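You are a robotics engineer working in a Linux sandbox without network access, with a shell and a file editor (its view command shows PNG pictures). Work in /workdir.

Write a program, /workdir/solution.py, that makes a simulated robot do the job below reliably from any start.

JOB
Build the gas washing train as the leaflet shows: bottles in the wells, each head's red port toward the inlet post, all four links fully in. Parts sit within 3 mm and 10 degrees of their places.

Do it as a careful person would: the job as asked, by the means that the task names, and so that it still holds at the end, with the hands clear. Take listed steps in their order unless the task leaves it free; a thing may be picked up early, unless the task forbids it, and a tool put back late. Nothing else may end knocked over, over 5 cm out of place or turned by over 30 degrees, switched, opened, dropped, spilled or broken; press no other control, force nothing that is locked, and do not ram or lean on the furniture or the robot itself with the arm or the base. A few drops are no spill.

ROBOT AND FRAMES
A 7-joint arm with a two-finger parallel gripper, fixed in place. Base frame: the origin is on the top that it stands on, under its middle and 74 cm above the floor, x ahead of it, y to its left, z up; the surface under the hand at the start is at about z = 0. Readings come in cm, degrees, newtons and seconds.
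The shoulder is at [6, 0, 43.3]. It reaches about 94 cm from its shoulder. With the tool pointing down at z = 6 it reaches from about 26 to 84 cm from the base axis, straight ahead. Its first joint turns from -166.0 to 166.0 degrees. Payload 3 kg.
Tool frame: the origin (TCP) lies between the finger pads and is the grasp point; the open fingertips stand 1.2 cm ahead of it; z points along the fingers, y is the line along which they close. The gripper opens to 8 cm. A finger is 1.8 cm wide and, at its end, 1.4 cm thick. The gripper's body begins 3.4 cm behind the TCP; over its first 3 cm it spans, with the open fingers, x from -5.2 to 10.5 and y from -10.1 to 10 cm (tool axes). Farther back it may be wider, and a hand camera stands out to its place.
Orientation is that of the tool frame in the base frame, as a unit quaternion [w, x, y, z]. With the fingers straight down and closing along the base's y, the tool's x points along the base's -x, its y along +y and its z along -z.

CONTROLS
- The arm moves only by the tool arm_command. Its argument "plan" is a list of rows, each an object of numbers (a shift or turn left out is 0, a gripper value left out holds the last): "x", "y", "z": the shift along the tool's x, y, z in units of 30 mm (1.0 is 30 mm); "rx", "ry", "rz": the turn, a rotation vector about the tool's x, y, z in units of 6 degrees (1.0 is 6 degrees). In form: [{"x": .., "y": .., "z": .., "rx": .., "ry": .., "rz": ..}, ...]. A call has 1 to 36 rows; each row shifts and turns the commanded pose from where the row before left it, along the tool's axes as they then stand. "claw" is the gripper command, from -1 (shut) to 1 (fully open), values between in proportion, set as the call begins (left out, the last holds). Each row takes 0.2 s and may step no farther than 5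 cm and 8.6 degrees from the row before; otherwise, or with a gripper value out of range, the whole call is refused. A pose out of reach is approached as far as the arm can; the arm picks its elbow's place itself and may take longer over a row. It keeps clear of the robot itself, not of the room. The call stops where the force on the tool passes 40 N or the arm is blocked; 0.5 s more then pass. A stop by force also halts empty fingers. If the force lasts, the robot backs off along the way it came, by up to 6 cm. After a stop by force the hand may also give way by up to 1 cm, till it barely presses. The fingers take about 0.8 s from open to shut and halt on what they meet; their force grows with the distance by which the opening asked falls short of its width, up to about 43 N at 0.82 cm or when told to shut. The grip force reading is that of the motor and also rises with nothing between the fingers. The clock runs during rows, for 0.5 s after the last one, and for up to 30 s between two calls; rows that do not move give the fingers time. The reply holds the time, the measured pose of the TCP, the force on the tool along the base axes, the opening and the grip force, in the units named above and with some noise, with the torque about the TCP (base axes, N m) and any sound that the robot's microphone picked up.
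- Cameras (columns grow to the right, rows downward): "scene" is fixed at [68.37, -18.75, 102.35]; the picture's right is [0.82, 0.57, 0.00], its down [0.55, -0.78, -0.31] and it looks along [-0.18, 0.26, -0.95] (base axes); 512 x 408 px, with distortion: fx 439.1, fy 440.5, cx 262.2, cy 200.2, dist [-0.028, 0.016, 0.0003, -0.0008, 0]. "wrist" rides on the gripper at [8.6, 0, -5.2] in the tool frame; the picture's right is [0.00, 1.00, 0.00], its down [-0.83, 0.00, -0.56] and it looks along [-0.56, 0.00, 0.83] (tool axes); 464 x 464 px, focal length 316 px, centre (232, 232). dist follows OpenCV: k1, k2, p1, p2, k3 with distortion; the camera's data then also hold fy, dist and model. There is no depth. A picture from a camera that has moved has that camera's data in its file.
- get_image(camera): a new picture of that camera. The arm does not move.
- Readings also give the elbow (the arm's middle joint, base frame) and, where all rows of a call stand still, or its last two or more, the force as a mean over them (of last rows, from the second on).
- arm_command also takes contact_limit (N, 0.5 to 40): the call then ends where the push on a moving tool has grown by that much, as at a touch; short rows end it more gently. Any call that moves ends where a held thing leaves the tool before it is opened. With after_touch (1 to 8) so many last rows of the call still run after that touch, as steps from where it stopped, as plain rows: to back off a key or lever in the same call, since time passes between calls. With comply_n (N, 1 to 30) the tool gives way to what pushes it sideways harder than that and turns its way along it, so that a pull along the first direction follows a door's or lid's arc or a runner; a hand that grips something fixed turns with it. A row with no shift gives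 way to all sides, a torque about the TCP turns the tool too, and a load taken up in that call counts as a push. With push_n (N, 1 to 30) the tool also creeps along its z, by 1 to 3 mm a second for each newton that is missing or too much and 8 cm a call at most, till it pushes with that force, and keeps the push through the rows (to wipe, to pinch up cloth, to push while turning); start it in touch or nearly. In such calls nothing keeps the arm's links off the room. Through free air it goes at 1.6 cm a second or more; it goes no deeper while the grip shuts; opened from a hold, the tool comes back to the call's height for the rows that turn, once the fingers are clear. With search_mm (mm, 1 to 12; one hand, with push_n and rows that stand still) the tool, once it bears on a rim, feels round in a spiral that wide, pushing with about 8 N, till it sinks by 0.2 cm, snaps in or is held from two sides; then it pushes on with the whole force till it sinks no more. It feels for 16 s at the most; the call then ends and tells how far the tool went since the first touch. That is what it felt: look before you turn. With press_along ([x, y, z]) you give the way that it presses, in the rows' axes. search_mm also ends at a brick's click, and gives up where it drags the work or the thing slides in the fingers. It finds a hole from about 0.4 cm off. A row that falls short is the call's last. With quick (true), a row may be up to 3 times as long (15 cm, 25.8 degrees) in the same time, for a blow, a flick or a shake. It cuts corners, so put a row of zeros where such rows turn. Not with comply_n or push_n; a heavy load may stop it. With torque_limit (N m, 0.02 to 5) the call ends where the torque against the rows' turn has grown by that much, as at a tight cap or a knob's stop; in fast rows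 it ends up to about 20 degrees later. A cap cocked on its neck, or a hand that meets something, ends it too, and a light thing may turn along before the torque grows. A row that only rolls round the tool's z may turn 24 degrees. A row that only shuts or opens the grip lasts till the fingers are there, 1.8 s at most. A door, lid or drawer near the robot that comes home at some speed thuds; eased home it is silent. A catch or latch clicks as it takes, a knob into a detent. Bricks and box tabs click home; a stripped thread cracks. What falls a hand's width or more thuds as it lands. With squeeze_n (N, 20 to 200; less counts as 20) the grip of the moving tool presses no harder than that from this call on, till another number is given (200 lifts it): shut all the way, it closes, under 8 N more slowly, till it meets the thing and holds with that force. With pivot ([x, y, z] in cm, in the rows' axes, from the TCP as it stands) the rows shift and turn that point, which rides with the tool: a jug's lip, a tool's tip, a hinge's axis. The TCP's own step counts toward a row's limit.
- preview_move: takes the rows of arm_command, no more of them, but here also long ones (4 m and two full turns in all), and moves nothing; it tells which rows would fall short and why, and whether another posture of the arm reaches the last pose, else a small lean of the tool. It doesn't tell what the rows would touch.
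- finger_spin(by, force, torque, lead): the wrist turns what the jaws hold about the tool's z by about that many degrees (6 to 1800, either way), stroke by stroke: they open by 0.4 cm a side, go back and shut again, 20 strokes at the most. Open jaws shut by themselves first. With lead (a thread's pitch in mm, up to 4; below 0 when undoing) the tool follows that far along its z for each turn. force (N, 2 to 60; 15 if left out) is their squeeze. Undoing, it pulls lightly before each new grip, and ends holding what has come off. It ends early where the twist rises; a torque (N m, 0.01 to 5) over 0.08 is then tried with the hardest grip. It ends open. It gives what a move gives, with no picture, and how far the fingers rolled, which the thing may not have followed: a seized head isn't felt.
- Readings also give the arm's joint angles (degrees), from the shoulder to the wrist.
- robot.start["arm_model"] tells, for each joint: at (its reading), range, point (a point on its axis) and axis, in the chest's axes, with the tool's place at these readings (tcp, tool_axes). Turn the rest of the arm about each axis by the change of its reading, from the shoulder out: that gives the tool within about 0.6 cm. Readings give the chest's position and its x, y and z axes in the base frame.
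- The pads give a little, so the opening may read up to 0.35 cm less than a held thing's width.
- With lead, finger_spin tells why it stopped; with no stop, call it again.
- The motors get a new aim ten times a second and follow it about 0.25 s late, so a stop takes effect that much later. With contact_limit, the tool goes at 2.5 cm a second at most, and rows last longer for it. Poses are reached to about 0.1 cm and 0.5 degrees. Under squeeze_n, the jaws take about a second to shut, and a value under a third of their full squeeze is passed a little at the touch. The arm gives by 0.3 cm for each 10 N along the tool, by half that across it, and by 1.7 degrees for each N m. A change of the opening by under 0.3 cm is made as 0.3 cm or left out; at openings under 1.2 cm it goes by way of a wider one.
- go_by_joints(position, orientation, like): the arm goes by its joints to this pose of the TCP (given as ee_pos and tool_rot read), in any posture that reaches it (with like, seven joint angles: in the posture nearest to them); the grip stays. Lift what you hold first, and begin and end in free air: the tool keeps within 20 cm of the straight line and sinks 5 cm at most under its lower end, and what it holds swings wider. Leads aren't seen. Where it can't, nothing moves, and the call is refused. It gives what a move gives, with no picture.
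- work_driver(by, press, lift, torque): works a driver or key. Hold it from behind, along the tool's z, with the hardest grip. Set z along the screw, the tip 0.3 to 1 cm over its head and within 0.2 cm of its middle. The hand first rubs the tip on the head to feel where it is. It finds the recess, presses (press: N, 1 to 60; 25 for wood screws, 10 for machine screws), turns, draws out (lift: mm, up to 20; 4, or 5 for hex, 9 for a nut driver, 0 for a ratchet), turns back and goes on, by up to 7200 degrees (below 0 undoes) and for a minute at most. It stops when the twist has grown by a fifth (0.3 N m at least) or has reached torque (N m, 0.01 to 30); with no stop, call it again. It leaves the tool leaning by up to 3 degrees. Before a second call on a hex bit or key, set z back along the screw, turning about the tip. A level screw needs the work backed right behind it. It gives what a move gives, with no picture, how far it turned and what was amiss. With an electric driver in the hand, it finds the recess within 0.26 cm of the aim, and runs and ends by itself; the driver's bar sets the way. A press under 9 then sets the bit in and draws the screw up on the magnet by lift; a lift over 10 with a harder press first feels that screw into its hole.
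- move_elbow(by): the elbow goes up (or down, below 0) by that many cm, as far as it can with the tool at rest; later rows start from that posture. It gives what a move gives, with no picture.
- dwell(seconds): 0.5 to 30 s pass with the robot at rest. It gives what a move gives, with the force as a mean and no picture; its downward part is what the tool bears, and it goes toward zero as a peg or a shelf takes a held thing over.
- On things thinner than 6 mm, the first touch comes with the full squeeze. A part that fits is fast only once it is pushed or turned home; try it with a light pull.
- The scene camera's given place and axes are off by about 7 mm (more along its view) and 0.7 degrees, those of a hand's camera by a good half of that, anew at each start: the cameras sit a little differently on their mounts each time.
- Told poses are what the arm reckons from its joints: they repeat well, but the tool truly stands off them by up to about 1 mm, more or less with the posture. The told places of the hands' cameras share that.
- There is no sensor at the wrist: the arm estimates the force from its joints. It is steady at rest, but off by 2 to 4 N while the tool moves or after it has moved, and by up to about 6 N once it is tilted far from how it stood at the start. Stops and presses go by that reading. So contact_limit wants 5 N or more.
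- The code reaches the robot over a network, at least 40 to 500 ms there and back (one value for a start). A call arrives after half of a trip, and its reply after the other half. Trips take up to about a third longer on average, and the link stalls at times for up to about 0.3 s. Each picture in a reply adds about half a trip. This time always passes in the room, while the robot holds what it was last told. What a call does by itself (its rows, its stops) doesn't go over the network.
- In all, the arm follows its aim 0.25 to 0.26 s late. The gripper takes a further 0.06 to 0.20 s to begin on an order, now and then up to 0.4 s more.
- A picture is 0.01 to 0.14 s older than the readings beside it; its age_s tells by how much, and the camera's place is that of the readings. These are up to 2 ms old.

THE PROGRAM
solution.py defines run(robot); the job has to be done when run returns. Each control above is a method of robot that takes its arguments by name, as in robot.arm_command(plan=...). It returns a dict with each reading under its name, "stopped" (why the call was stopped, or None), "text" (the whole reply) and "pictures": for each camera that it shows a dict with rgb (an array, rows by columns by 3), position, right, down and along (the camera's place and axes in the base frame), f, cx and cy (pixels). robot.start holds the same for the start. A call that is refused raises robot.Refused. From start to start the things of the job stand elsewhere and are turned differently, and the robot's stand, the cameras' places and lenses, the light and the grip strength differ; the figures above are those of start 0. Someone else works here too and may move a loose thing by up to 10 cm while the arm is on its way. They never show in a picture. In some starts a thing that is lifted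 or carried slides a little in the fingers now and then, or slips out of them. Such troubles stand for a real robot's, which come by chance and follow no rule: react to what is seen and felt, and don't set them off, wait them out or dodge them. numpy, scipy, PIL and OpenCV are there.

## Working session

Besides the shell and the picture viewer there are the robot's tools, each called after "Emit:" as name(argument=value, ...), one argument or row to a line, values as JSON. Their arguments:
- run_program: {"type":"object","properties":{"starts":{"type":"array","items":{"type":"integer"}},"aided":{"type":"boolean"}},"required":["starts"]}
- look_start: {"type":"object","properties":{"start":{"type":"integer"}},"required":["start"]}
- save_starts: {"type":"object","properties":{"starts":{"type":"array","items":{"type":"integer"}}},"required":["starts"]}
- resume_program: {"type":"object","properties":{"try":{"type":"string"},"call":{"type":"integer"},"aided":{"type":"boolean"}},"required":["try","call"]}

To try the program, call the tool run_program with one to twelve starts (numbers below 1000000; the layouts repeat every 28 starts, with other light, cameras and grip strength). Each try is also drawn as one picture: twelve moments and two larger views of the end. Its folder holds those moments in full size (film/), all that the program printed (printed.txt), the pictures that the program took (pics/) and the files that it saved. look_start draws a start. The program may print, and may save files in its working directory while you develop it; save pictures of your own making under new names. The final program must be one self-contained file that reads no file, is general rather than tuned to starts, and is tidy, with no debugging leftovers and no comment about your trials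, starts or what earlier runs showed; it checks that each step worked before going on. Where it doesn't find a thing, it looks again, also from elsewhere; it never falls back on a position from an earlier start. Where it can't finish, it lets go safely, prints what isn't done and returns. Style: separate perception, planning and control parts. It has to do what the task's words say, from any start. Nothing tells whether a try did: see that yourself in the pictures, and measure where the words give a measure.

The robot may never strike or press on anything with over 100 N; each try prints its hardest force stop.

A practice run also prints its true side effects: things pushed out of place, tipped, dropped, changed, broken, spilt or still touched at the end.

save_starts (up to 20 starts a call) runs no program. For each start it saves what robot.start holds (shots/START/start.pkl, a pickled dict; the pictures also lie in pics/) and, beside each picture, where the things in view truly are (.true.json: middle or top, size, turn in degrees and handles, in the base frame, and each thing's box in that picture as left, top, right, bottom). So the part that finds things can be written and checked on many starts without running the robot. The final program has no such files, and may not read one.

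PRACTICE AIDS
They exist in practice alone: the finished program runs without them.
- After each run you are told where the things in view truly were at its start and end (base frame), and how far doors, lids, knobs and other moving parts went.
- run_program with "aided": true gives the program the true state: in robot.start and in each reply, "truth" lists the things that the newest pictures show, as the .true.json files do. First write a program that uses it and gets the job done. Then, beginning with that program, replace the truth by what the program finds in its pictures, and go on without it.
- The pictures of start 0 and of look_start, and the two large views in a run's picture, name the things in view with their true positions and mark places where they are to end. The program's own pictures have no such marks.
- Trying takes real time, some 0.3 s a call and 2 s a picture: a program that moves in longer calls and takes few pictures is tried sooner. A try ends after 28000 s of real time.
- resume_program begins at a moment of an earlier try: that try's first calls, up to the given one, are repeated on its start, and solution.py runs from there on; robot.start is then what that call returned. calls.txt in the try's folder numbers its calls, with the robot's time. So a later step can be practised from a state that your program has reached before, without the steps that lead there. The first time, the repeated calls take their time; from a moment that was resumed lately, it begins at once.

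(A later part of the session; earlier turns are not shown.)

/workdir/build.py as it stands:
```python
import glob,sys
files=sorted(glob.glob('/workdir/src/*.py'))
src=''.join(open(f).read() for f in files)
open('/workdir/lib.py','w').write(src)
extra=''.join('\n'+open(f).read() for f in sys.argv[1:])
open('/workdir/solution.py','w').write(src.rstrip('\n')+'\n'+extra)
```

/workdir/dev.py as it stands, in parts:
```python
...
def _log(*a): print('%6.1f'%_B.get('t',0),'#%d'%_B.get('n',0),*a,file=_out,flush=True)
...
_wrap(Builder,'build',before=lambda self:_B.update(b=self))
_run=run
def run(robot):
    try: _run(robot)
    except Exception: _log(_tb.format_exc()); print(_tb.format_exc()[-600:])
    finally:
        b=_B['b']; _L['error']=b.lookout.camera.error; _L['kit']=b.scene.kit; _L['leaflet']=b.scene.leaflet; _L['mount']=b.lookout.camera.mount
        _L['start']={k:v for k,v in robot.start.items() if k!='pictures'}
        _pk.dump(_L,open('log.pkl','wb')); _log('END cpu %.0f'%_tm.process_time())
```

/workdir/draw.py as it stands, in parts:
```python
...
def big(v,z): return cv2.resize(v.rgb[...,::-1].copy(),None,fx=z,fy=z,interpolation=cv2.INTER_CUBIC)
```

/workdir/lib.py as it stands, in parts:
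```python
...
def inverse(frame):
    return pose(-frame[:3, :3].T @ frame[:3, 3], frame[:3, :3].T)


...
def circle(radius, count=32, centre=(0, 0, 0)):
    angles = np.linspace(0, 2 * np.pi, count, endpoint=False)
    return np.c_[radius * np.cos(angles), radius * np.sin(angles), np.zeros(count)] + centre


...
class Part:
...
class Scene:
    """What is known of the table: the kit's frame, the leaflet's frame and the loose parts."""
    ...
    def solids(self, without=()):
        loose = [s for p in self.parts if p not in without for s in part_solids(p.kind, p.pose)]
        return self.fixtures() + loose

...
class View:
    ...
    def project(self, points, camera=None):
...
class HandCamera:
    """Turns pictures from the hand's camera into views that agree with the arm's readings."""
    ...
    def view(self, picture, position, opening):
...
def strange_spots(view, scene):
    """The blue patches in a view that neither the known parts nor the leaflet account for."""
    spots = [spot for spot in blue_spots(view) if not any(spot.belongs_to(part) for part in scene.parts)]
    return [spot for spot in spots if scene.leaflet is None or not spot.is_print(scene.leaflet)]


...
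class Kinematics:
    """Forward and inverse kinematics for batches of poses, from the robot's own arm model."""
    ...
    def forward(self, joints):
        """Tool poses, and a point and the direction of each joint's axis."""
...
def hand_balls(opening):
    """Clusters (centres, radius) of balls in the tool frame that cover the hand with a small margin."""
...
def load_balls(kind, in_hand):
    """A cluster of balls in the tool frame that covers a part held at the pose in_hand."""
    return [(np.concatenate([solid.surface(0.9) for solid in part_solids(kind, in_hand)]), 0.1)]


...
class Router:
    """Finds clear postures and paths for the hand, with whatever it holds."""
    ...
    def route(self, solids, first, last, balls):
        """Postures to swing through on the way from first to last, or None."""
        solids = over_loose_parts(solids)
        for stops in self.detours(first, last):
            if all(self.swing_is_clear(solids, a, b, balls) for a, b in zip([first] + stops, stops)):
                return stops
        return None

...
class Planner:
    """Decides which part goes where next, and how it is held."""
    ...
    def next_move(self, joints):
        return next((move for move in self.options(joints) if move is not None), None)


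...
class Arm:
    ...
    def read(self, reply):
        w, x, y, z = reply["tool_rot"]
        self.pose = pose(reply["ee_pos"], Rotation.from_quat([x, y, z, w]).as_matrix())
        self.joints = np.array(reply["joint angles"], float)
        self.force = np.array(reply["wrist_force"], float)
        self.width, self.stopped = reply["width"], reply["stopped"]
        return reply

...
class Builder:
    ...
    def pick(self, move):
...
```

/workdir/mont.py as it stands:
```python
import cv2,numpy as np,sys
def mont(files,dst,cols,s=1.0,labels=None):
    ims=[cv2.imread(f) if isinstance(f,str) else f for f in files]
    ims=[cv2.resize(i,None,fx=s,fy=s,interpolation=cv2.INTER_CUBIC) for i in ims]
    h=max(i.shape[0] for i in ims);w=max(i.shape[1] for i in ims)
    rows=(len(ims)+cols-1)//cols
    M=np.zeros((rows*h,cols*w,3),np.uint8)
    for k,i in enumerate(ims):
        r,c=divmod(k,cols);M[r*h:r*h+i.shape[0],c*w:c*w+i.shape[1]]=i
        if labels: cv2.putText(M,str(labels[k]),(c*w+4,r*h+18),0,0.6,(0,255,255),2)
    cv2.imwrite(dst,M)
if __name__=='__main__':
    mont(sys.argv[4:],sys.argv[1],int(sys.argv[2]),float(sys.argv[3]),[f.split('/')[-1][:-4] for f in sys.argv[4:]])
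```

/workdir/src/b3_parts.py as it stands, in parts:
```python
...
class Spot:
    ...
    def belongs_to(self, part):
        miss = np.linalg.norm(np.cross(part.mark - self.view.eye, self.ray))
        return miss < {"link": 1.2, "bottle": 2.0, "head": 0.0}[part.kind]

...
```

```bash
cd /workdir && cut -c1-190 runs/011_start3/dev.txt | head -130
```

```text
  44.2 #32 STOCK 13 views; missing []
  44.2 #32     head (23.50 -12.31 11.40 t0.0 y24.3) level
  44.2 #32     head (23.49 -6.09 11.40 t0.0 y-42.2) level
  44.2 #32     head (23.49 0.15 11.40 t0.0 y15.7) level
  44.2 #32     head (23.52 6.35 11.40 t0.0 y-23.8) level
  44.2 #32     link (-16.52 -9.32 1.00 t0.0 y90.0) level
  44.2 #32     link (-3.59 -12.52 1.00 t0.0 y179.7) level
  44.2 #32     link (9.20 -8.01 1.00 t0.0 y-128.0) level
  44.2 #32     link (1.90 9.03 1.00 t0.0 y104.0) level
  44.2 #32     bottle (-24.15 -2.69 1.00 t0.0 y48.6) level
  44.2 #32     bottle (-24.58 8.77 1.00 t0.0 y40.5) level
  44.2 #32     bottle (-26.73 -8.47 1.00 t0.0 y38.1) level
  44.2 #32     bottle (-27.81 -15.15 1.00 t0.0 y36.4) level
  44.2 #32 MOVE 0 link (9.20 -8.01 1.00 t0.0 y-128.0) PARK (12.00 9.50 1.00 t0.0 y30.0) w1.3 lean 0/0 cost 0.0 0.4 0.6 cpu 1
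  57.9 #35   confirm v13 link [0.79 0.  ] d [ 0.02 -0.01  0.  ] (9.23 -8.01 1.00 t0.0 y-129.0) ERR[-0.04 -0.06 -0.04] tt0
  57.9 #35 TROUBLE something unknown is in the way
  67.5 #41 STOCK 17 views; missing []
  67.5 #41     head (23.50 -12.31 11.40 t0.0 y24.3) level
  67.5 #41     head (23.49 -6.09 11.40 t0.0 y-42.2) level
  67.5 #41     head (23.49 0.15 11.40 t0.0 y15.7) level
  67.5 #41     head (23.52 6.35 11.40 t0.0 y-23.8) level
  67.5 #41     link (-16.52 -9.32 1.00 t0.0 y90.0) level
  67.5 #41     link (-3.59 -12.52 1.00 t0.0 y179.7) level
  67.5 #41     link (9.23 -8.01 1.00 t0.0 y-129.0) level
  67.5 #41     link (1.90 9.03 1.00 t0.0 y104.0) level
  67.5 #41     bottle (-24.15 -2.69 1.00 t0.0 y48.6) level
  67.5 #41     bottle (-24.58 8.77 1.00 t0.0 y40.5) level
  67.5 #41     bottle (-26.73 -8.47 1.00 t0.0 y38.1) level
  67.5 #41     bottle (-27.81 -15.15 1.00 t0.0 y36.4) level
  67.5 #41 MOVE 1 link (9.23 -8.01 1.00 t0.0 y-129.0) PARK (12.00 9.50 1.00 t0.0 y30.0) w1.3 lean 0/0 cost 0.0 0.1 0.6 cpu 1
  71.2 #44   confirm v17 link [0.82 0.  ] d [ 0.01 -0.    0.  ] (9.23 -8.00 1.00 t0.0 y-129.3) ERR[-0.04 -0.06 -0.04] tt0
  73.1 #46   confirm v18 link [0.79 0.25] d [0.02 0.01 0.  ] (9.24 -7.98 1.00 t0.0 y-129.2) ERR[-0.02 -0.06 -0.04] tt0
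  80.9 #52   held v19 [0.43 0.11] d [ 0.03  0.01 -0.  ] rot [0.   0.11 0.  ] ERR[ 0.04 -0.03  0.04] tt0 w 1.27
  82.6 #54   held v20 [0.43 0.5 ] d [ 0.01 -0.   -0.01] rot [-0.   -0.09  0.  ] ERR[ 0.03 -0.02  0.02] tt0 w 1.27
  89.2 #59   confirm v21 link [0.79 0.  ] d [0.   0.03 0.  ] (11.98 9.52 1.00 t0.0 y29.7) ERR[-0.01 -0.   -0.04] tt0
  89.2 #59 MOVE 2 bottle (-24.15 -2.69 1.00 t0.0 y48.6) SEAT (0.00 0.00 2.20 t0.0 y45.0) w3.2 lean 0/0 cost 0.0 1.0 0.2 cpu 1
  94.9 #62   confirm v22 bottle [0.85 0.  ] d [ 0.07 -0.04  0.  ] (-24.08 -2.66 1.00 t0.0 y48.6) ERR[0.05 0.05 0.01] tt0
  96.7 #64   confirm v23 bottle [0.87 0.  ] d [0.06 0.03 0.  ] (-24.06 -2.60 1.00 t0.0 y34.2) ERR[0.11 0.07 0.01] tt0
 107.2 #71   held v24 [0.42 0.65] d [ 0.06 -0.    0.03] rot [ 0.    0.09 -0.  ] ERR[ 0.06 -0.02 -0.03] tt0 w 3.13
 107.2 #71    ring [-0.08 -0.02  0.  ]
 107.2 #71   seat at (-0.04 -0.07 2.20 t0.0 y45.0)
 109.4 #74   held v25 [0.58 0.81] d [0.   0.   0.01] rot [-0.   -0.33  0.  ] ERR[ 0.03  0.06 -0.03] tt0 w 3.13
 113.0 #76   stop: stopped in row 9: the force on the tool changed by as much as was asked; the commanded pos F [-1.0, -0.7, 2.2] w 3.13
 113.0 #76   home True off [ 0.06  0.03 -0.01] F [-1.  -0.7  2.2]
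 116.0 #79   confirm v26 bottle [0.86 0.  ] d [0.07 0.02 0.  ] (-0.00 -0.01 2.20 t0.0 y46.6) ERR[0.07 0.02 0.01] tt0
 116.0 #79 MOVE 3 bottle (-26.73 -8.47 1.00 t0.0 y38.1) SEAT (5.60 -0.00 2.20 t0.0 y30.0) w3.2 lean 15/15 cost 1.0 0.7 0.3 cpu 3
 122.1 #82   confirm v27 bottle [0.82 0.  ] d [ 0.05 -0.03  0.  ] (-26.67 -8.45 1.00 t0.0 y38.0) ERR[ 0.03 -0.02  0.01] tt0
 123.8 #84   confirm v28 bottle [0.83 0.  ] d [-0.01 -0.02  0.  ] (-26.67 -8.48 1.00 t0.0 y37.4) ERR[ 0.02 -0.04  0.01] tt0
 134.0 #91   held v29 [0.59 0.  ] d [-0.04  0.03  0.02] rot [-0.    1.43  0.  ] ERR[0.04 0.05 0.  ] tt0 w 3.13
 134.0 #91    ring [-0.08  0.03  0.  ]
 134.0 #91   seat at (5.52 -0.03 2.20 t0.0 y30.0)
 136.2 #94   held v30 [0.6 0. ] d [ 0.02  0.   -0.01] rot [ 0.    0.18 -0.  ] ERR[0.02 0.05 0.03] tt1 w 3.13
 139.8 #96   stop: stopped in row 9: the force on the tool changed by as much as was asked; the commanded pos F [-1.9, -0.4, 0.4] w 3.13
 139.8 #96   home True off [0.02 0.03 0.05] F [-1.9 -0.4  0.4]
 142.7 #99   confirm v31 bottle [0.83 0.  ] d [ 0.13 -0.02  0.  ] (5.63 0.05 2.20 t0.0 y28.5) ERR[ 0.1  -0.02  0.01] tt0
 142.7 #99 MOVE 4 bottle (-24.58 8.77 1.00 t0.0 y40.5) SEAT (11.20 -0.00 2.20 t0.0 y15.0) w3.2 lean 0/0 cost 0.0 0.5 0.2 cpu 1
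 147.4 #102   confirm v32 bottle [0.85 0.  ] d [ 0.1  -0.08  0.  ] (-24.45 8.78 1.00 t0.0 y43.1) ERR[0.08 0.01 0.01] tt0
 149.1 #104   confirm v33 bottle [0.88 0.  ] d [0.   0.04 0.  ] (-24.48 8.81 1.00 t0.0 y53.0) ERR[0.08 0.05 0.01] tt0
 159.2 #111   held v34 [0.46 0.73] d [0.02 0.   0.05] rot [ 0.   0.6 -0. ] ERR[ 0.08 -0.06  0.03] tt0 w 3.15
 159.2 #111    ring [-0.08  0.01  0.  ]
 159.2 #111   seat at (11.14 -0.05 2.20 t0.0 y15.0)
 161.3 #114   held v35 [0.46 0.56] d [ 0.08  0.01 -0.09] rot [-0.   -1.07  0.  ] ERR[0.04 0.07 0.09] tt1 w 3.15
 165.2 #116   stop: stopped in row 9: the force on the tool changed by as much as was asked; the commanded pos F [-1.5, -1.6, 0.9] w 3.15
 165.2 #116   home True off [ 0.04 -0.01  0.06] F [-1.5 -1.6  0.9]
 168.0 #119   confirm v36 bottle [0.86 0.  ] d [ 0.1 -0.   0. ] (11.21 0.02 2.20 t0.0 y15.0) ERR[0.13 0.02 0.01] tt0
 168.0 #119 MOVE 5 bottle (-27.81 -15.15 1.00 t0.0 y36.4) SEAT (-5.60 -0.00 2.20 t0.0 y30.0) w3.2 lean 15/15 cost 1.0 1.0 0.2 cpu 3
 174.7 #122   confirm v37 bottle [0.83 0.  ] d [0.07 0.02 0.  ] (-27.78 -15.09 1.00 t0.0 y36.1) ERR[ 0.06 -0.04  0.01] tt0
 176.4 #124   confirm v38 bottle [0.86 0.  ] d [ 0.02 -0.01  0.  ] (-27.76 -15.08 1.00 t0.0 y32.2) ERR[ 0.08 -0.04  0.01] tt0
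 185.7 #130   held v39 [0.67 0.  ] d [-0.01  0.03  0.04] rot [-0.    1.57 -0.  ] ERR[-0.03 -0.02 -0.01] tt0 w 3.15
 185.7 #130    ring [-0.07 -0.01  0.  ]
 185.7 #130   seat at (-5.64 -0.06 2.20 t0.0 y30.0)
 188.2 #133   held v40 [0.57 0.  ] d [ 0.02  0.   -0.01] rot [0.   0.26 0.  ] ERR[-0.05  0.08  0.04] tt1 w 3.15
 191.8 #135   stop: stopped in row 9: the force on the tool changed by as much as was asked; the commanded pos F [0.8, -0.6, 1.4] w 3.15
 191.8 #135   home True off [ 0.02 -0.06  0.01] F [ 0.8 -0.6  1.4]
 195.4 #138   confirm v41 bottle [0.83 0.  ] d [ 0.16 -0.04  0.  ] (-5.50 0.03 2.20 t0.0 y30.6) ERR[0.11 0.03 0.01] tt0
 195.4 #138 MOVE 6 head (23.49 0.15 11.40 t0.0 y15.7) SEAT (11.20 -0.00 12.80 t0.0 y0.0) w3.4 lean 0/0 cost 0.0 2.3 0.7 cpu 2
 201.3 #141   confirm v42 head [0.83 0.68] d [-0.02 -0.05  0.  ] (23.51 0.10 11.40 t0.0 y14.1) ERR[ 0.09 -0.02  0.01] tt0
 203.2 #143   confirm v43 head [0.83 0.63] d [0.01 0.02 0.  ] (23.50 0.11 11.40 t0.0 y15.1) ERR[ 0.1  -0.    0.01] tt0
 212.1 #149   held v44 [0.79 0.19] d [ 0.04  0.   -0.05] rot [-0.   -0.55 -0.  ] ERR[0.06 0.01 0.08] tt0 w 3.31
 212.1 #149   confirm v44 bottle [0.83 0.  ] d [-0.03  0.03  0.  ] (11.16 0.02 2.20 t0.0 y14.9) ERR[0.1  0.05 0.01] tt0
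 212.1 #149   seat at (11.16 0.02 12.80 t0.0 y0.0)
 216.3 #153   held v45 [0.79 0.19] d [ 0.02  0.   -0.01] rot [ 0.    0.14 -0.  ] ERR[ 0.03 -0.04  0.04] tt0 w 3.31
 219.5 #155   stop: stopped in row 6: the force on the tool changed by as much as was asked; the commanded pos F [-1.5, -1.1, 0.1] w 3.31
 219.5 #155   home True off [ 0.13 -0.15  0.08] F [-1.5 -1.1  0.1]
 222.5 #158   confirm v46 head [0.83 0.66] d [ 0.1  -0.01  0.  ] (11.24 0.09 12.80 t0.0 y-0.0) ERR[0.   0.04 0.01] tt0
 222.5 #158 MOVE 7 head (23.49 -6.09 11.40 t0.0 y-42.2) SEAT (5.60 -0.00 12.80 t0.0 y0.0) w3.4 lean 0/0 cost 0.0 2.0 0.8 cpu 1
 227.4 #161   confirm v47 head [0.83 0.68] d [-0.03  0.    0.  ] (23.46 -6.11 11.40 t0.0 y-40.7) ERR[-0.03  0.02  0.01] tt0
 229.1 #163   confirm v48 head [0.83 0.37] d [ 0.04 -0.03  0.  ] (23.51 -6.10 11.40 t0.0 y-40.4) ERR[ 0.01 -0.    0.01] tt0
 238.8 #170   held v49 [0.79 0.19] d [ 0.02 -0.05 -0.05] rot [ 0.   -0.91  0.  ] ERR[ 0.04 -0.05  0.01] tt1 w 3.31
 238.8 #170   confirm v49 bottle [0.84 0.  ] d [-0.03 -0.01  0.  ] (5.62 0.02 2.20 t0.0 y28.5) ERR[ 0.07 -0.03  0.01] tt0
 238.8 #170   seat at (5.62 0.02 12.80 t0.0 y0.0)
 243.1 #174   held v50 [0.79 0.19] d [ 0.02 -0.01 -0.02] rot [-0.  -0.3  0. ] ERR[ 0.04 -0.06  0.07] tt1 w 3.31
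 246.2 #176   stop: stopped in row 6: the force on the tool changed by as much as was asked; the commanded pos F [-0.1, -1.3, 0.9] w 3.31
 246.2 #176   home True off [ 0.06 -0.03  0.08] F [-0.1 -1.3  0.9]
 249.5 #179   confirm v51 head [0.83 0.68] d [0.   0.07 0.  ] (5.57 0.07 12.80 t0.0 y-0.7) ERR[0.07 0.04 0.01] tt0
 249.5 #179 MOVE 8 head (23.52 6.35 11.40 t0.0 y-23.8) SEAT (0.00 0.00 12.80 t0.0 y0.0) w3.4 lean 12/12 cost 1.0 2.4 0.8 cpu 3
 256.1 #182   confirm v52 head [0.83 0.62] d [-0.01 -0.02  0.  ] (23.52 6.33 11.40 t0.0 y-21.9) ERR[ 0.1  -0.01  0.01] tt0
 257.8 #184   confirm v53 head [0.83 0.36] d [0.01 0.03 0.  ] (23.51 6.37 11.40 t0.0 y-20.3) ERR[0.12 0.02 0.01] tt0
 268.2 #191   held v54 [0.83 0.19] d [ 0.02 -0.03 -0.03] rot [-0.   -0.66  0.  ] ERR[-0.01  0.07  0.02] tt0 w 3.31
 268.2 #191   confirm v54 bottle [0.78 0.  ] d [-0.02  0.02  0.  ] (-0.04 -0.01 2.20 t0.0 y44.5) ERR[0.05 0.04 0.01] tt0
 268.2 #191   seat at (-0.04 -0.01 12.80 t0.0 y0.0)
 272.5 #195   held v55 [0.83 0.16] d [ 0.04 -0.01 -0.03] rot [ 0.   -0.18  0.  ] ERR[ 0.09  0.1  -0.01] tt1 w 3.31
 275.6 #197   stop: stopped in row 6: the force on the tool changed by as much as was asked; the commanded pos F [-1.3, -0.7, 0.8] w 3.31
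 275.6 #197   home True off [ 0.08 -0.    0.03] F [-1.3 -0.7  0.8]
 278.7 #200   confirm v56 head [0.83 0.67] d [0.08 0.01 0.  ] (0.02 0.06 12.80 t0.0 y0.8) ERR[0.03 0.05 0.01] tt0
 278.7 #200 MOVE 9 head (23.50 -12.31 11.40 t0.0 y24.3) SEAT (-5.60 -0.00 12.80 t0.0 y0.0) w3.4 lean 0/0 cost 0.0 2.1 0.8 cpu 2
 284.6 #203   confirm v57 head [0.83 0.66] d [ 0.01 -0.02  0.  ] (23.52 -12.31 11.40 t0.0 y24.2) ERR[ 0.03 -0.    0.01] tt0
 286.3 #205   confirm v58 head [0.83 0.53] d [ 0.05 -0.01  0.  ] (23.55 -12.28 11.40 t0.0 y24.3) ERR[ 0.08 -0.01  0.01] tt0
 297.1 #212   held v59 [0.83 0.23] d [ 0.14 -0.01 -0.11] rot [ 0.   -1.39  0.  ] ERR[0.08 0.01 0.13] tt0 w 3.33
 297.1 #212   confirm v59 bottle [0.83 0.  ] d [-0.03  0.03  0.  ] (-5.55 0.03 2.20 t0.0 y30.3) ERR[0.08 0.06 0.01] tt0
 297.1 #212   seat at (-5.55 0.03 12.80 t0.0 y0.0)
 301.4 #216   held v60 [0.83 0.29] d [ 0.05 -0.   -0.01] rot [ 0.    0.92 -0.  ] ERR[-0.12  0.07  0.07] tt1 w 3.33
 304.4 #218   stop: stopped in row 6: the force on the tool changed by as much as was asked; the commanded pos F [-1.3, -0.4, 1.5] w 3.33
 304.4 #218   home True off [0.02 0.01 0.08] F [-1.3 -0.4  1.5]
 307.9 #221   confirm v61 head [0.83 0.63] d [ 0.04 -0.    0.  ] (-5.52 0.06 12.80 t0.0 y0.6) ERR[0.02 0.06 0.01] tt0
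 307.9 #221 MOVE 10 link (1.90 9.03 1.00 t0.0 y104.0) SEAT (8.40 -0.00 11.60 t0.0 y0.0) w1.3 lean 0/0 cost 0.0 0.3 0.3 cpu 0
 312.9 #224   confirm v62 link [0.79 0.  ] d [-0.01 -0.03  0.  ] (1.92 9.00 1.00 t0.0 y102.5) ERR[ 0.   -0.06 -0.04] tt0
 314.9 #226   confirm v63 link [0.76 0.5 ] d [-0.03  0.01  0.  ] (1.89 8.99 1.00 t0.0 y100.9) ERR[-0.03 -0.05 -0.04] tt0
 323.8 #232   held v64 [0.43 0.33] d [ 0.06  0.02 -0.03] rot [0.   0.12 0.  ] ERR[ 0.09 -0.07  0.07] tt0 w 1.27
 323.8 #232    ring [ 0.02 -0.08  0.  ]
 323.8 #232    ring [ 0.02 -0.04  0.  ]
 323.8 #232   seat at (8.46 0.05 11.60 t0.0 y0.8)
 325.9 #235   held v65 [0.43 0.22] d [-0.01  0.    0.  ] rot [ 0.    0.09 -0.  ] ERR[0.04 0.03 0.07] tt0 w 1.27
 329.0 #237   stop: stopped in row 6: the force on the tool changed by as much as was asked; the commanded pos F [-2.7, -1.4, 0.8] w 1.27
 329.0 #237   home True off [ 0.04 -0.03  0.02] F [-2.7 -1.4  0.8]
 331.7 #240   confirm v66 link [0.76 0.  ] d [ 0.01 -0.03  0.  ] (8.49 0.04 11.60 t0.0 y0.3) ERR[ 0.12 -0.05 -0.04] tt0
 331.7 #240 MOVE 11 link (-16.52 -9.32 1.00 t0.0 y90.0) SEAT (2.80 -0.00 11.60 t0.0 y0.0) w1.3 lean 0/0 cost 0.0 0.4 0.2 cpu 0
 335.7 #243   confirm v67 link [0.82 0.  ] d [ 0.02 -0.02  0.  ] (-16.50 -9.32 1.00 t0.0 y89.8) ERR[ 0.02 -0.02 -0.04] tt0
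 335.7 #243 TROUBLE something unknown is in the way
 343.2 #249 STOCK 71 views; missing []
```

```bash
cd /workdir && cut -c1-190 runs/011_start4/dev.txt | grep -v "ring\|stop: " | head -90; grep -n -i "refus" runs/011_start4/calls.txt | head -5 | cut -c1-400
```

```text
  39.5 #28 STOCK 13 views; missing []
  39.5 #28     head (23.50 -12.30 11.40 t0.0 y24.2) level
  39.5 #28     head (23.47 -6.11 11.40 t0.0 y-44.3) level
  39.5 #28     head (23.51 0.11 11.40 t0.0 y13.9) level
  39.5 #28     head (23.51 6.36 11.40 t0.0 y-19.3) level
  39.5 #28     link (7.76 -9.24 1.05 t8.2 y-125.4) 
  39.5 #28     link (-0.10 -7.31 1.00 t0.0 y26.6) level
  39.5 #28     link (-16.22 -14.12 1.00 t0.0 y44.9) level
  39.5 #28     link (8.30 10.48 1.00 t0.0 y22.6) level
  39.5 #28     bottle (-24.36 3.85 1.00 t0.0 y-11.8) level
  39.5 #28     bottle (-18.53 4.27 1.00 t0.0 y3.0) level
  39.5 #28     bottle (-18.84 10.95 1.00 t0.0 y-10.0) level
  39.5 #28     bottle (-26.74 -8.46 1.00 t0.0 y-4.0) level
  39.5 #28 MOVE 0 link (-0.10 -7.31 1.00 t0.0 y26.6) PARK (-6.00 -7.50 1.00 t0.0 y90.0) w1.3 lean 0/0 cost 0.0 0.8 1.0 cpu 1
  54.2 #31   confirm v13 link [0.82 0.  ] d [-0.    0.02  0.  ] (-0.10 -7.29 1.00 t0.0 y26.7) ERR[-0.06 -0.02 -0.05] tt0
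  56.4 #33   confirm v14 link [0.79 0.12] d [ 0.07 -0.04  0.  ] (-0.02 -7.33 1.00 t0.0 y25.9) ERR[ 0.02 -0.07 -0.05] tt0
  66.8 #40   held v15 [0.5  0.22] d [0.02 0.02 0.01] rot [ 0.    0.25 -0.  ] ERR[-0.    0.02  0.  ] tt1 w 1.25
  68.8 #42   held v16 [0.5  0.33] d [ 0.   -0.03 -0.  ] rot [ 0.   -0.46  0.  ] ERR[0.04 0.07 0.04] tt0 w 1.25
  75.9 #47   confirm v17 link [0.79 0.5 ] d [ 0. -0.  0.] (-6.00 -7.50 1.00 t0.0 y90.2) ERR[-0.05  0.06 -0.05] tt0
  75.9 #47 MOVE 1 link (8.30 10.48 1.00 t0.0 y22.6) PARK (12.00 9.50 1.00 t0.0 y30.0) w1.3 lean 0/0 cost 0.0 0.3 0.1 cpu 1
  80.9 #50   confirm v18 link [0.79 0.25] d [ 0.09 -0.01  0.  ] (8.38 10.47 1.00 t0.0 y22.0) ERR[ 0.01 -0.05 -0.05] tt0
  83.1 #52   confirm v19 link [0.82 0.  ] d [-0.    0.02  0.  ] (8.38 10.49 1.00 t0.0 y21.1) ERR[ 0.   -0.03 -0.05] tt0
  90.8 #58   held v20 [0.5  0.44] d [-0.02 -0.02  0.03] rot [ 0.   -0.24 -0.  ] ERR[ 0.03  0.05 -0.09] tt0 w 1.27
  92.7 #60   held v21 [0.43 0.44] d [-0.   -0.04 -0.01] rot [ 0.   -0.52 -0.  ] ERR[0.15 0.04 0.01] tt0 w 1.27
  99.8 #65   confirm v22 link [0.82 0.38] d [-0.14 -0.03  0.  ] (11.86 9.47 1.00 t0.0 y29.9) ERR[-0.02 -0.05 -0.05] tt0
  99.8 #65 MOVE 2 bottle (-24.36 3.85 1.00 t0.0 y-11.8) SEAT (-5.60 0.00 2.20 t0.0 y15.0) w3.2 lean 0/0 cost 0.0 1.0 0.1 cpu 1
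 105.4 #68   confirm v23 bottle [0.86 0.  ] d [ 0.13 -0.01  0.  ] (-24.23 3.84 1.00 t0.0 y-9.3) ERR[-0.   -0.01 -0.  ] tt0
 107.3 #70   confirm v24 bottle [0.88 0.  ] d [0.07 0.04 0.  ] (-24.16 3.89 1.00 t0.0 y-8.1) ERR[ 0.06  0.03 -0.  ] tt0
 117.2 #77   held v25 [0.54 0.73] d [ 0.01 -0.    0.07] rot [ 0.    0.03 -0.  ] ERR[ 0.08  0.05 -0.07] tt0 w 3.14
 117.2 #77   seat at (-5.60 -0.04 2.20 t0.0 y15.0)
 119.7 #80   held v26 [0.62 0.5 ] d [-0.   -0.01 -0.  ] rot [-0.   -0.07 -0.  ] ERR[ 0.07  0.02 -0.05] tt0 w 3.14
 123.7 #82   home True off [ 0.07 -0.01 -0.05] F [ 0.  -0.3  1.7]
 126.8 #85   confirm v27 bottle [0.86 0.  ] d [0.03 0.02 0.  ] (-5.57 -0.01 2.20 t0.0 y11.6) ERR[-0.04 -0.05 -0.  ] tt0
 126.8 #85 MOVE 3 bottle (-18.53 4.27 1.00 t0.0 y3.0) SEAT (5.60 0.00 2.20 t0.0 y-0.0) w3.2 lean 0/0 cost 0.0 0.5 0.2 cpu 1
 131.5 #88   confirm v28 bottle [0.86 0.  ] d [ 0.09 -0.06  0.  ] (-18.44 4.20 1.00 t0.0 y2.5) ERR[-0.01 -0.05 -0.  ] tt0
 133.4 #90   confirm v29 bottle [0.78 0.  ] d [ 0.16 -0.06  0.  ] (-18.27 4.14 1.00 t0.0 y6.2) ERR[ 0.15 -0.11 -0.  ] tt0
 144.2 #97   held v30 [0.62 0.59] d [ 0.08 -0.03  0.03] rot [-0.    0.03 -0.  ] ERR[ 0.17  0.08 -0.07] tt0 w 3.15
 144.2 #97   seat at (5.60 -0.03 2.20 t0.0 y-0.0)
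 146.6 #100   held v31 [0.67 0.64] d [ 0.03 -0.02 -0.  ] rot [ 0.   -0.22  0.  ] ERR[ 0.12  0.04 -0.08] tt0 w 3.15
 150.6 #102   home True off [ 0.09  0.04 -0.06] F [ 0.1 -0.5  1.9]
 153.8 #105   confirm v32 bottle [0.86 0.  ] d [0. 0. 0.] (5.61 -0.02 2.20 t0.0 y3.4) ERR[ 0.04 -0.05 -0.  ] tt0
 153.8 #105 MOVE 4 bottle (-26.74 -8.46 1.00 t0.0 y-4.0) SEAT (11.20 0.00 2.20 t0.0 y45.0) w3.2 lean 0/0 cost 0.0 1.6 0.5 cpu 3
 162.1 #108   confirm v33 bottle [0.86 0.  ] d [0.04 0.09 0.  ] (-26.70 -8.37 1.00 t0.0 y-5.4) ERR[-0.06  0.07 -0.  ] tt0
 164.0 #110   confirm v34 bottle [0.87 0.  ] d [-0.02 -0.04  0.  ] (-26.72 -8.40 1.00 t0.0 y-5.2) ERR[-0.08  0.03 -0.  ] tt0
 174.8 #116 TROUBLE the arm refused a move: it found no way there; nothing moved
 179.6 #119   held v35 [0.67 0.64] d [ 0.01 -0.01  0.03] rot [-0.   -0.56  0.  ] ERR[-0.08  0.03  0.02] tt0 w 3.15
 181.3 #121   held v36 [0.58 0.59] d [ 0.03 -0.   -0.01] rot [-0.   -0.03  0.  ] ERR[-0.07  0.12 -0.02] tt0 w 3.15
 189.1 #126   confirm v37 bottle [0.86 0.  ] d [ 0.02 -0.05  0.  ] (-24.98 -7.55 1.00 t0.0 y148.5) ERR[-0.04  0.09 -0.  ] tt0
 196.9 #132 STOCK 41 views; missing []
 196.9 #132     head (23.50 -12.30 11.40 t0.0 y24.2) level
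 196.9 #132     head (23.47 -6.11 11.40 t0.0 y-44.3) level
 196.9 #132     head (23.51 0.11 11.40 t0.0 y13.9) level
 196.9 #132     head (23.51 6.36 11.40 t0.0 y-19.3) level
 196.9 #132     link (7.76 -9.24 1.05 t8.2 y-125.4) 
 196.9 #132     link (-6.00 -7.50 1.00 t0.0 y90.2) level
 196.9 #132     link (-16.22 -14.12 1.00 t0.0 y44.9) level
 196.9 #132     link (11.86 9.47 1.00 t0.0 y29.9) level
 196.9 #132     bottle (-18.84 10.95 1.00 t0.0 y-10.0) level
 196.9 #132     bottle (-24.98 -7.55 1.00 t0.0 y148.5) level
 196.9 #132 MOVE 5 bottle (-18.84 10.95 1.00 t0.0 y-10.0) SEAT (11.20 0.00 2.20 t0.0 y-0.0) w3.2 lean 0/0 cost 0.0 0.3 0.2 cpu 1
 201.7 #135   confirm v41 bottle [0.86 0.  ] d [ 0.17 -0.05  0.  ] (-18.68 10.91 1.00 t0.0 y-9.9) ERR[ 0.05 -0.05 -0.  ] tt0
 203.7 #137   confirm v42 bottle [0.78 0.  ] d [0.05 0.01 0.  ] (-18.62 10.92 1.00 t0.0 y-5.3) ERR[ 0.1  -0.03 -0.  ] tt0
 214.1 #144   held v43 [0.62 0.64] d [ 0.03 -0.02  0.05] rot [-0.    0.03 -0.  ] ERR[ 0.05  0.02 -0.06] tt0 w 3.15
 214.1 #144   seat at (11.19 -0.04 2.20 t0.0 y-0.0)
 216.6 #147   held v44 [0.62 0.59] d [ 0.   -0.01 -0.02] rot [ 0.   -0.39  0.  ] ERR[ 0.01 -0.   -0.06] tt0 w 3.15
 220.6 #149   home True off [ 0.05  0.01 -0.03] F [ 0.8 -0.8  1.5]
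 223.9 #152   confirm v45 bottle [0.86 0.  ] d [0.06 0.04 0.  ] (11.24 -0.00 2.20 t0.0 y2.9) ERR[-0.03 -0.03 -0.  ] tt0
 223.9 #152 MOVE 6 bottle (-24.98 -7.55 1.00 t0.0 y148.5) SEAT (0.00 0.00 2.20 t0.0 y45.0) w3.2 lean 0/0 cost 0.0 1.7 0.5 cpu 3
 232.4 #155   confirm v46 bottle [0.86 0.  ] d [ 0.08 -0.03  0.  ] (-24.90 -7.58 1.00 t0.0 y148.6) ERR[ 0.04  0.06 -0.  ] tt0
 234.3 #157   confirm v47 bottle [0.88 0.  ] d [-0.1   0.03  0.  ] (-25.00 -7.55 1.00 t0.0 y149.0) ERR[-0.06  0.09 -0.  ] tt0
 245.2 #163 TROUBLE the arm refused a move: it found no way there; nothing moved
 249.8 #166   held v48 [0.54 0.59] d [-0.   -0.01  0.05] rot [-0.   -0.37  0.  ] ERR[-0.12  0.1  -0.08] tt0 w 3.14
 251.5 #168   held v49 [0.46 0.59] d [ 0.02  0.   -0.01] rot [-0.   -0.05 -0.  ] ERR[-0.06  0.1  -0.03] tt0 w 3.14
 259.2 #173   confirm v50 bottle [0.86 0.  ] d [ 0.1  -0.03  0.  ] (-24.90 -7.53 1.00 t0.0 y149.8) ERR[-0.06  0.11 -0.  ] tt0
 267.2 #179 STOCK 54 views; missing []
 267.2 #179     head (23.50 -12.30 11.40 t0.0 y24.2) level
 267.2 #179     head (23.47 -6.11 11.40 t0.0 y-44.3) level
 267.2 #179     head (23.51 0.11 11.40 t0.0 y13.9) level
 267.2 #179     head (23.51 6.36 11.40 t0.0 y-19.3) level
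 267.2 #179     link (7.76 -9.24 1.05 t8.2 y-125.4) 
 267.2 #179     link (-6.00 -7.50 1.00 t0.0 y90.2) level
 267.2 #179     link (-16.22 -14.12 1.00 t0.0 y44.9) level
 267.2 #179     link (11.86 9.47 1.00 t0.0 y29.9) level
 267.2 #179     bottle (-24.90 -7.53 1.00 t0.0 y149.8) level
 267.2 #179 MOVE 7 bottle (-24.90 -7.53 1.00 t0.0 y149.8) SEAT (0.00 0.00 2.20 t0.0 y45.0) w3.2 lean 0/0 cost 0.0 1.5 0.5 cpu 2
 273.5 #182   confirm v54 bottle [0.86 0.  ] d [-0.04 -0.02  0.  ] (-24.93 -7.56 1.00 t0.0 y150.0) ERR[-0.09  0.08 -0.  ] tt0
 275.5 #184   confirm v55 bottle [0.87 0.  ] d [ 0.02 -0.    0.  ] (-24.91 -7.56 1.00 t0.0 y150.0) ERR[-0.07  0.08 -0.  ] tt0
 285.9 #190 TROUBLE the arm refused a move: it found no way there; nothing moved
 290.6 #193   held v56 [0.54 0.64] d [-0.01 -0.02  0.05] rot [-0.   -0.48 -0.  ] ERR[-0.1   0.03 -0.07] tt0 w 3.14
 292.3 #195   held v57 [0.46 0.59] d [ 0.01 -0.01 -0.01] rot [0.   0.11 0.  ] ERR[-0.16  0.12 -0.02] tt0 w 3.14
```

```bash
cd /workdir && cat > rl.py <<'E'
from draw import *
import glob
class Run:
    def __init__(s,name):
        s.dir=glob.glob(f'/workdir/runs/{name}*')[0] if not name.startswith('/') else name
        s.L=L=pickle.load(open(s.dir+'/log.pkl','rb')); s.cam=HandCamera.__new__(HandCamera); s.cam.mount=L['mount']; s.cam.error=L['error']
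        s.K=Kinematics(L['start']); s.R=Router(s.K)
    def v(s,i):
        p,pos,w,t=s.L['views'][i]; v=s.cam.view(p,pos,w); v.rgb=p['rgb']; v.truth=t; v.index=i; return v
    def scene(s,i):
        k,l,P,j=pickle.loads(s.L['scenes'][i]); sc=Scene(); sc.kit,sc.leaflet=k,l; sc.parts=[Part(*p) for p in P]; return sc,j
def show(ims,cols=2,scale=1.0): mont(ims,'v/a.png',cols,scale,None)
E
cat > t1.py <<'E'
from rl import *
r=Run('011_start3'); ims=[]
for vi,si in ((13,0),(67,11)):
    v=r.v(vi); sc,_=r.scene(si); im=big(v,1.3)
    for s in strange_spots(v,sc):
        q=v.project(v.eye+10*s.ray)*1.3; cv2.circle(im,tuple(np.rint(q).astype(int)),14,(0,0,255),1); print(vi,q,s.length*316,s.thickness*316)
    ims.append(im)
show(ims)
E
python3 t1.py; sed -n 112,120p runs/011_start4/calls.txt | cut -c1-330
```

```text
13 [600.6  381.55] 5.0 4.477200031280518
67 [  1.95 187.2 ] 4.0 4.477200031280518
112 167.3 s arm_command
113 169.1 s arm_command
114 171.0 s arm_command
115 172.3 s go_by_joints
116 174.8 s go_by_joints
117 177.4 s go_by_joints
118 179.6 s go_by_joints
119 179.8 s get_image
120 181.3 s arm_command
```

```bash
cd /workdir && cat > t1.py <<'E'
from rl import *
r=Run('011_start4'); sc,j=r.scene(4); P=Planner(r.R,sc); m=P.next_move(j)
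balls=hand_balls(m.grasp.opening)+load_balls('bottle',inverse(m.grasp.hold))
st=r.R.route(sc.solids(without=[m.part]),m.pick.joints,m.place.joints,balls)
for q in [m.pick.joints]+st: T=r.K.forward(q)[0][0]; print(q.round(),T[:3,3],T[:3,2],T[:3,0])
Q=[m.pick.joints]+st
for a,b in zip(Q,Q[1:]):
    print(r.K.forward(np.linspace(a,b,7))[0][:,:3,3].round(0).tolist())
E
python3 t1.py; ls runs/011_start4 runs/011_start4/film | head -30; sed -n 108,119p runs/011_start4/calls.txt
```

```text
[-39.  18.  50. 152. 141. -21.  81.] [32.7   0.18 17.7 ] [ 0. -0. -1.] [ 0.83 -0.56 -0.  ]
[-52.  14.  61. 151. 150. -25.  69.] [32.7   0.18 20.69] [-0. -0. -1.] [ 0.83 -0.56  0.  ]
[  8.  38.  -0. 103.   0.  39. -37.] [70.63  8.68 17.9 ] [ 0.  0. -1.] [-0.71 -0.71 -0.  ]
[[33.0, 0.0, 18.0], [33.0, 0.0, 18.0], [33.0, 0.0, 19.0], [33.0, 0.0, 19.0], [33.0, 0.0, 20.0], [33.0, 0.0, 20.0], [33.0, 0.0, 21.0]]
[[33.0, 0.0, 21.0], [45.0, -1.0, 20.0], [57.0, 1.0, 21.0], [64.0, 5.0, 22.0], [69.0, 8.0, 21.0], [70.0, 10.0, 20.0], [71.0, 9.0, 18.0]]
runs/011_start4:
calls.txt
dev.txt
film
film.png
log.pkl
pics
printed.txt
solution.py

runs/011_start4/film:
00_0s.png
01_15s.png
02_52s.png
03_69s.png
04_86s.png
05_112s.png
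06_133s.png
07_171s.png
08_204s.png
09_241s.png
10_304s.png
11_342s.png
108 162.3 s get_image
109 164.0 s arm_command
110 164.3 s get_image
111 165.4 s arm_command
112 167.3 s arm_command
113 169.1 s arm_command
114 171.0 s arm_command
115 172.3 s go_by_joints
116 174.8 s go_by_joints
117 177.4 s go_by_joints
118 179.6 s go_by_joints
119 179.8 s get_image
```

```bash
cd /workdir && python3 - <<'E'
def sub(f,a,b):
    s=open(f).read(); assert s.count(a)==1,(f,a,s.count(a)); open(f,'w').write(s.replace(a,b))
sub('src/b3_parts.py','{"link": 1.2, "bottle": 2.0, "head": 0.0}','{"link": 1.6, "bottle": 2.0, "head": 0.0}')
sub('dev.py','''_run=run
def run(robot):
''','''_run=run
def run(robot):
    go=robot.go_by_joints
    def go2(**k):
        was=_B['b'].arm.joints.round().astype(int).tolist(); like=np.array(k['like'])
        try: r=go(**k)
        except robot.Refused as e: _log('  REFUSED',was,'->',like.round().astype(int).tolist(),np.array(k['position']),str(e)[:60]); raise
        if np.abs(like-r['joint angles']).max()>6: _log('  POSTURE',like.round().astype(int).tolist(),'got',np.round(r['joint angles']).astype(int).tolist())
        return r
    robot.go_by_joints=go2
''')
E
python3 build.py dev.py
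```

```text
(no output)
```

Emit:
run_program(
  starts=[4],
  aided=true,
)

```text
start 4: the program ran to its end; ended at 404 s after 253 calls; force stops 1, the hardest at 45 N; side effects: none; picture: runs/012_start4/film.png
truly, at the start (base frame, cm): gas washing bottle middle [35.2, 12.5, 5.3], turned 106.0 degrees; bottle head middle [83.0, -3.6, 6.9], turned 25.0 degrees; tube link middle [43.3, -5.5, 3.3], turned -135.0 degrees; gas washing bottle middle [40.7, 19.6, 5.3], turned -70.0 degrees; bottle head middle [83.0, 2.6, 6.9], turned -40.0 degrees; tube link middle [59.4, 1.4, 3.3], turned -154.0 degrees; gas washing bottle middle [41.0, 12.9, 5.3], turned 107.0 degrees; bottle head middle [83.0, 8.8, 6.9], turned 15.0 degrees; tube link middle [66.9, -0.4, 3.3], turned -126.0 degrees; gas washing bottle middle [32.8, 0.2, 5.3], turned 0.0 degrees; bottle head middle [83.0, 15.0, 6.9], turned -20.0 degrees; tube link middle [67.8, 19.2, 3.3], turned -157.0 degrees
truly, at the end (base frame, cm): gas washing bottle middle [65.1, 8.7, 6.5], turned 135.0 degrees; bottle head middle [83.0, -3.6, 6.9], turned 25.0 degrees; tube link middle [43.3, -5.5, 3.3], turned -135.0 degrees; gas washing bottle middle [59.5, 8.6, 6.5], turned -62.0 degrees; bottle head middle [65.1, 8.6, 8.3], turned 45.0 degrees; tube link middle [53.5, 1.0, 3.3], turned -90.0 degrees; gas washing bottle middle [70.7, 8.7, 6.5], turned 137.0 degrees; bottle head middle [70.7, 8.7, 8.3], turned 0.0 degrees; tube link middle [66.9, -0.4, 3.3], turned -126.0 degrees; gas washing bottle middle [53.9, 8.7, 6.5], turned -14.0 degrees; bottle head middle [59.3, 15.5, 5.5], turned -14.0 degrees; tube link middle [71.5, 18.1, 3.3], turned -150.0 degrees; gas train leaflet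 middle [61.9, 38.3, 13.3], turned -4.0 degrees
the link is not in the fingers; looking again
the link is not in the fingers; looking again
the head did not go in; looking again
a move was stopped: the arm was blocked; the commanded pose is now the measured one; looking again
Not done: head 1, head 2, head 3, link 1, link 2, link 3, link 4
```

```bash
cd /workdir; grep -h "REFUSED\|POSTURE\|END" runs/012_start4/dev.txt | head -24 | cut -c1-200
```

```text
   0.0 #1   POSTURE [4, 4, 0, 129, 4, 92, 0] got [11, 4, -7, 130, 5, 92, 0]
  24.1 #15   POSTURE [16, 0, 2, 137, 14, 78, 9] got [7, 0, 12, 137, 14, 78, 9]
 386.2 #240   POSTURE [38, -3, -2, 139, -10, 75, -21] got [30, -3, 6, 139, -10, 75, -21]
 392.6 #244   POSTURE [-1, -2, -4, 140, -18, 78, -29] got [9, -2, -14, 140, -19, 78, -29]
 401.5 #252   POSTURE [37, 49, -10, 59, -27, 68, -75] got [53, 11, -4, 113, -14, 80, -41]
 404.0 #253 END cpu 33
```

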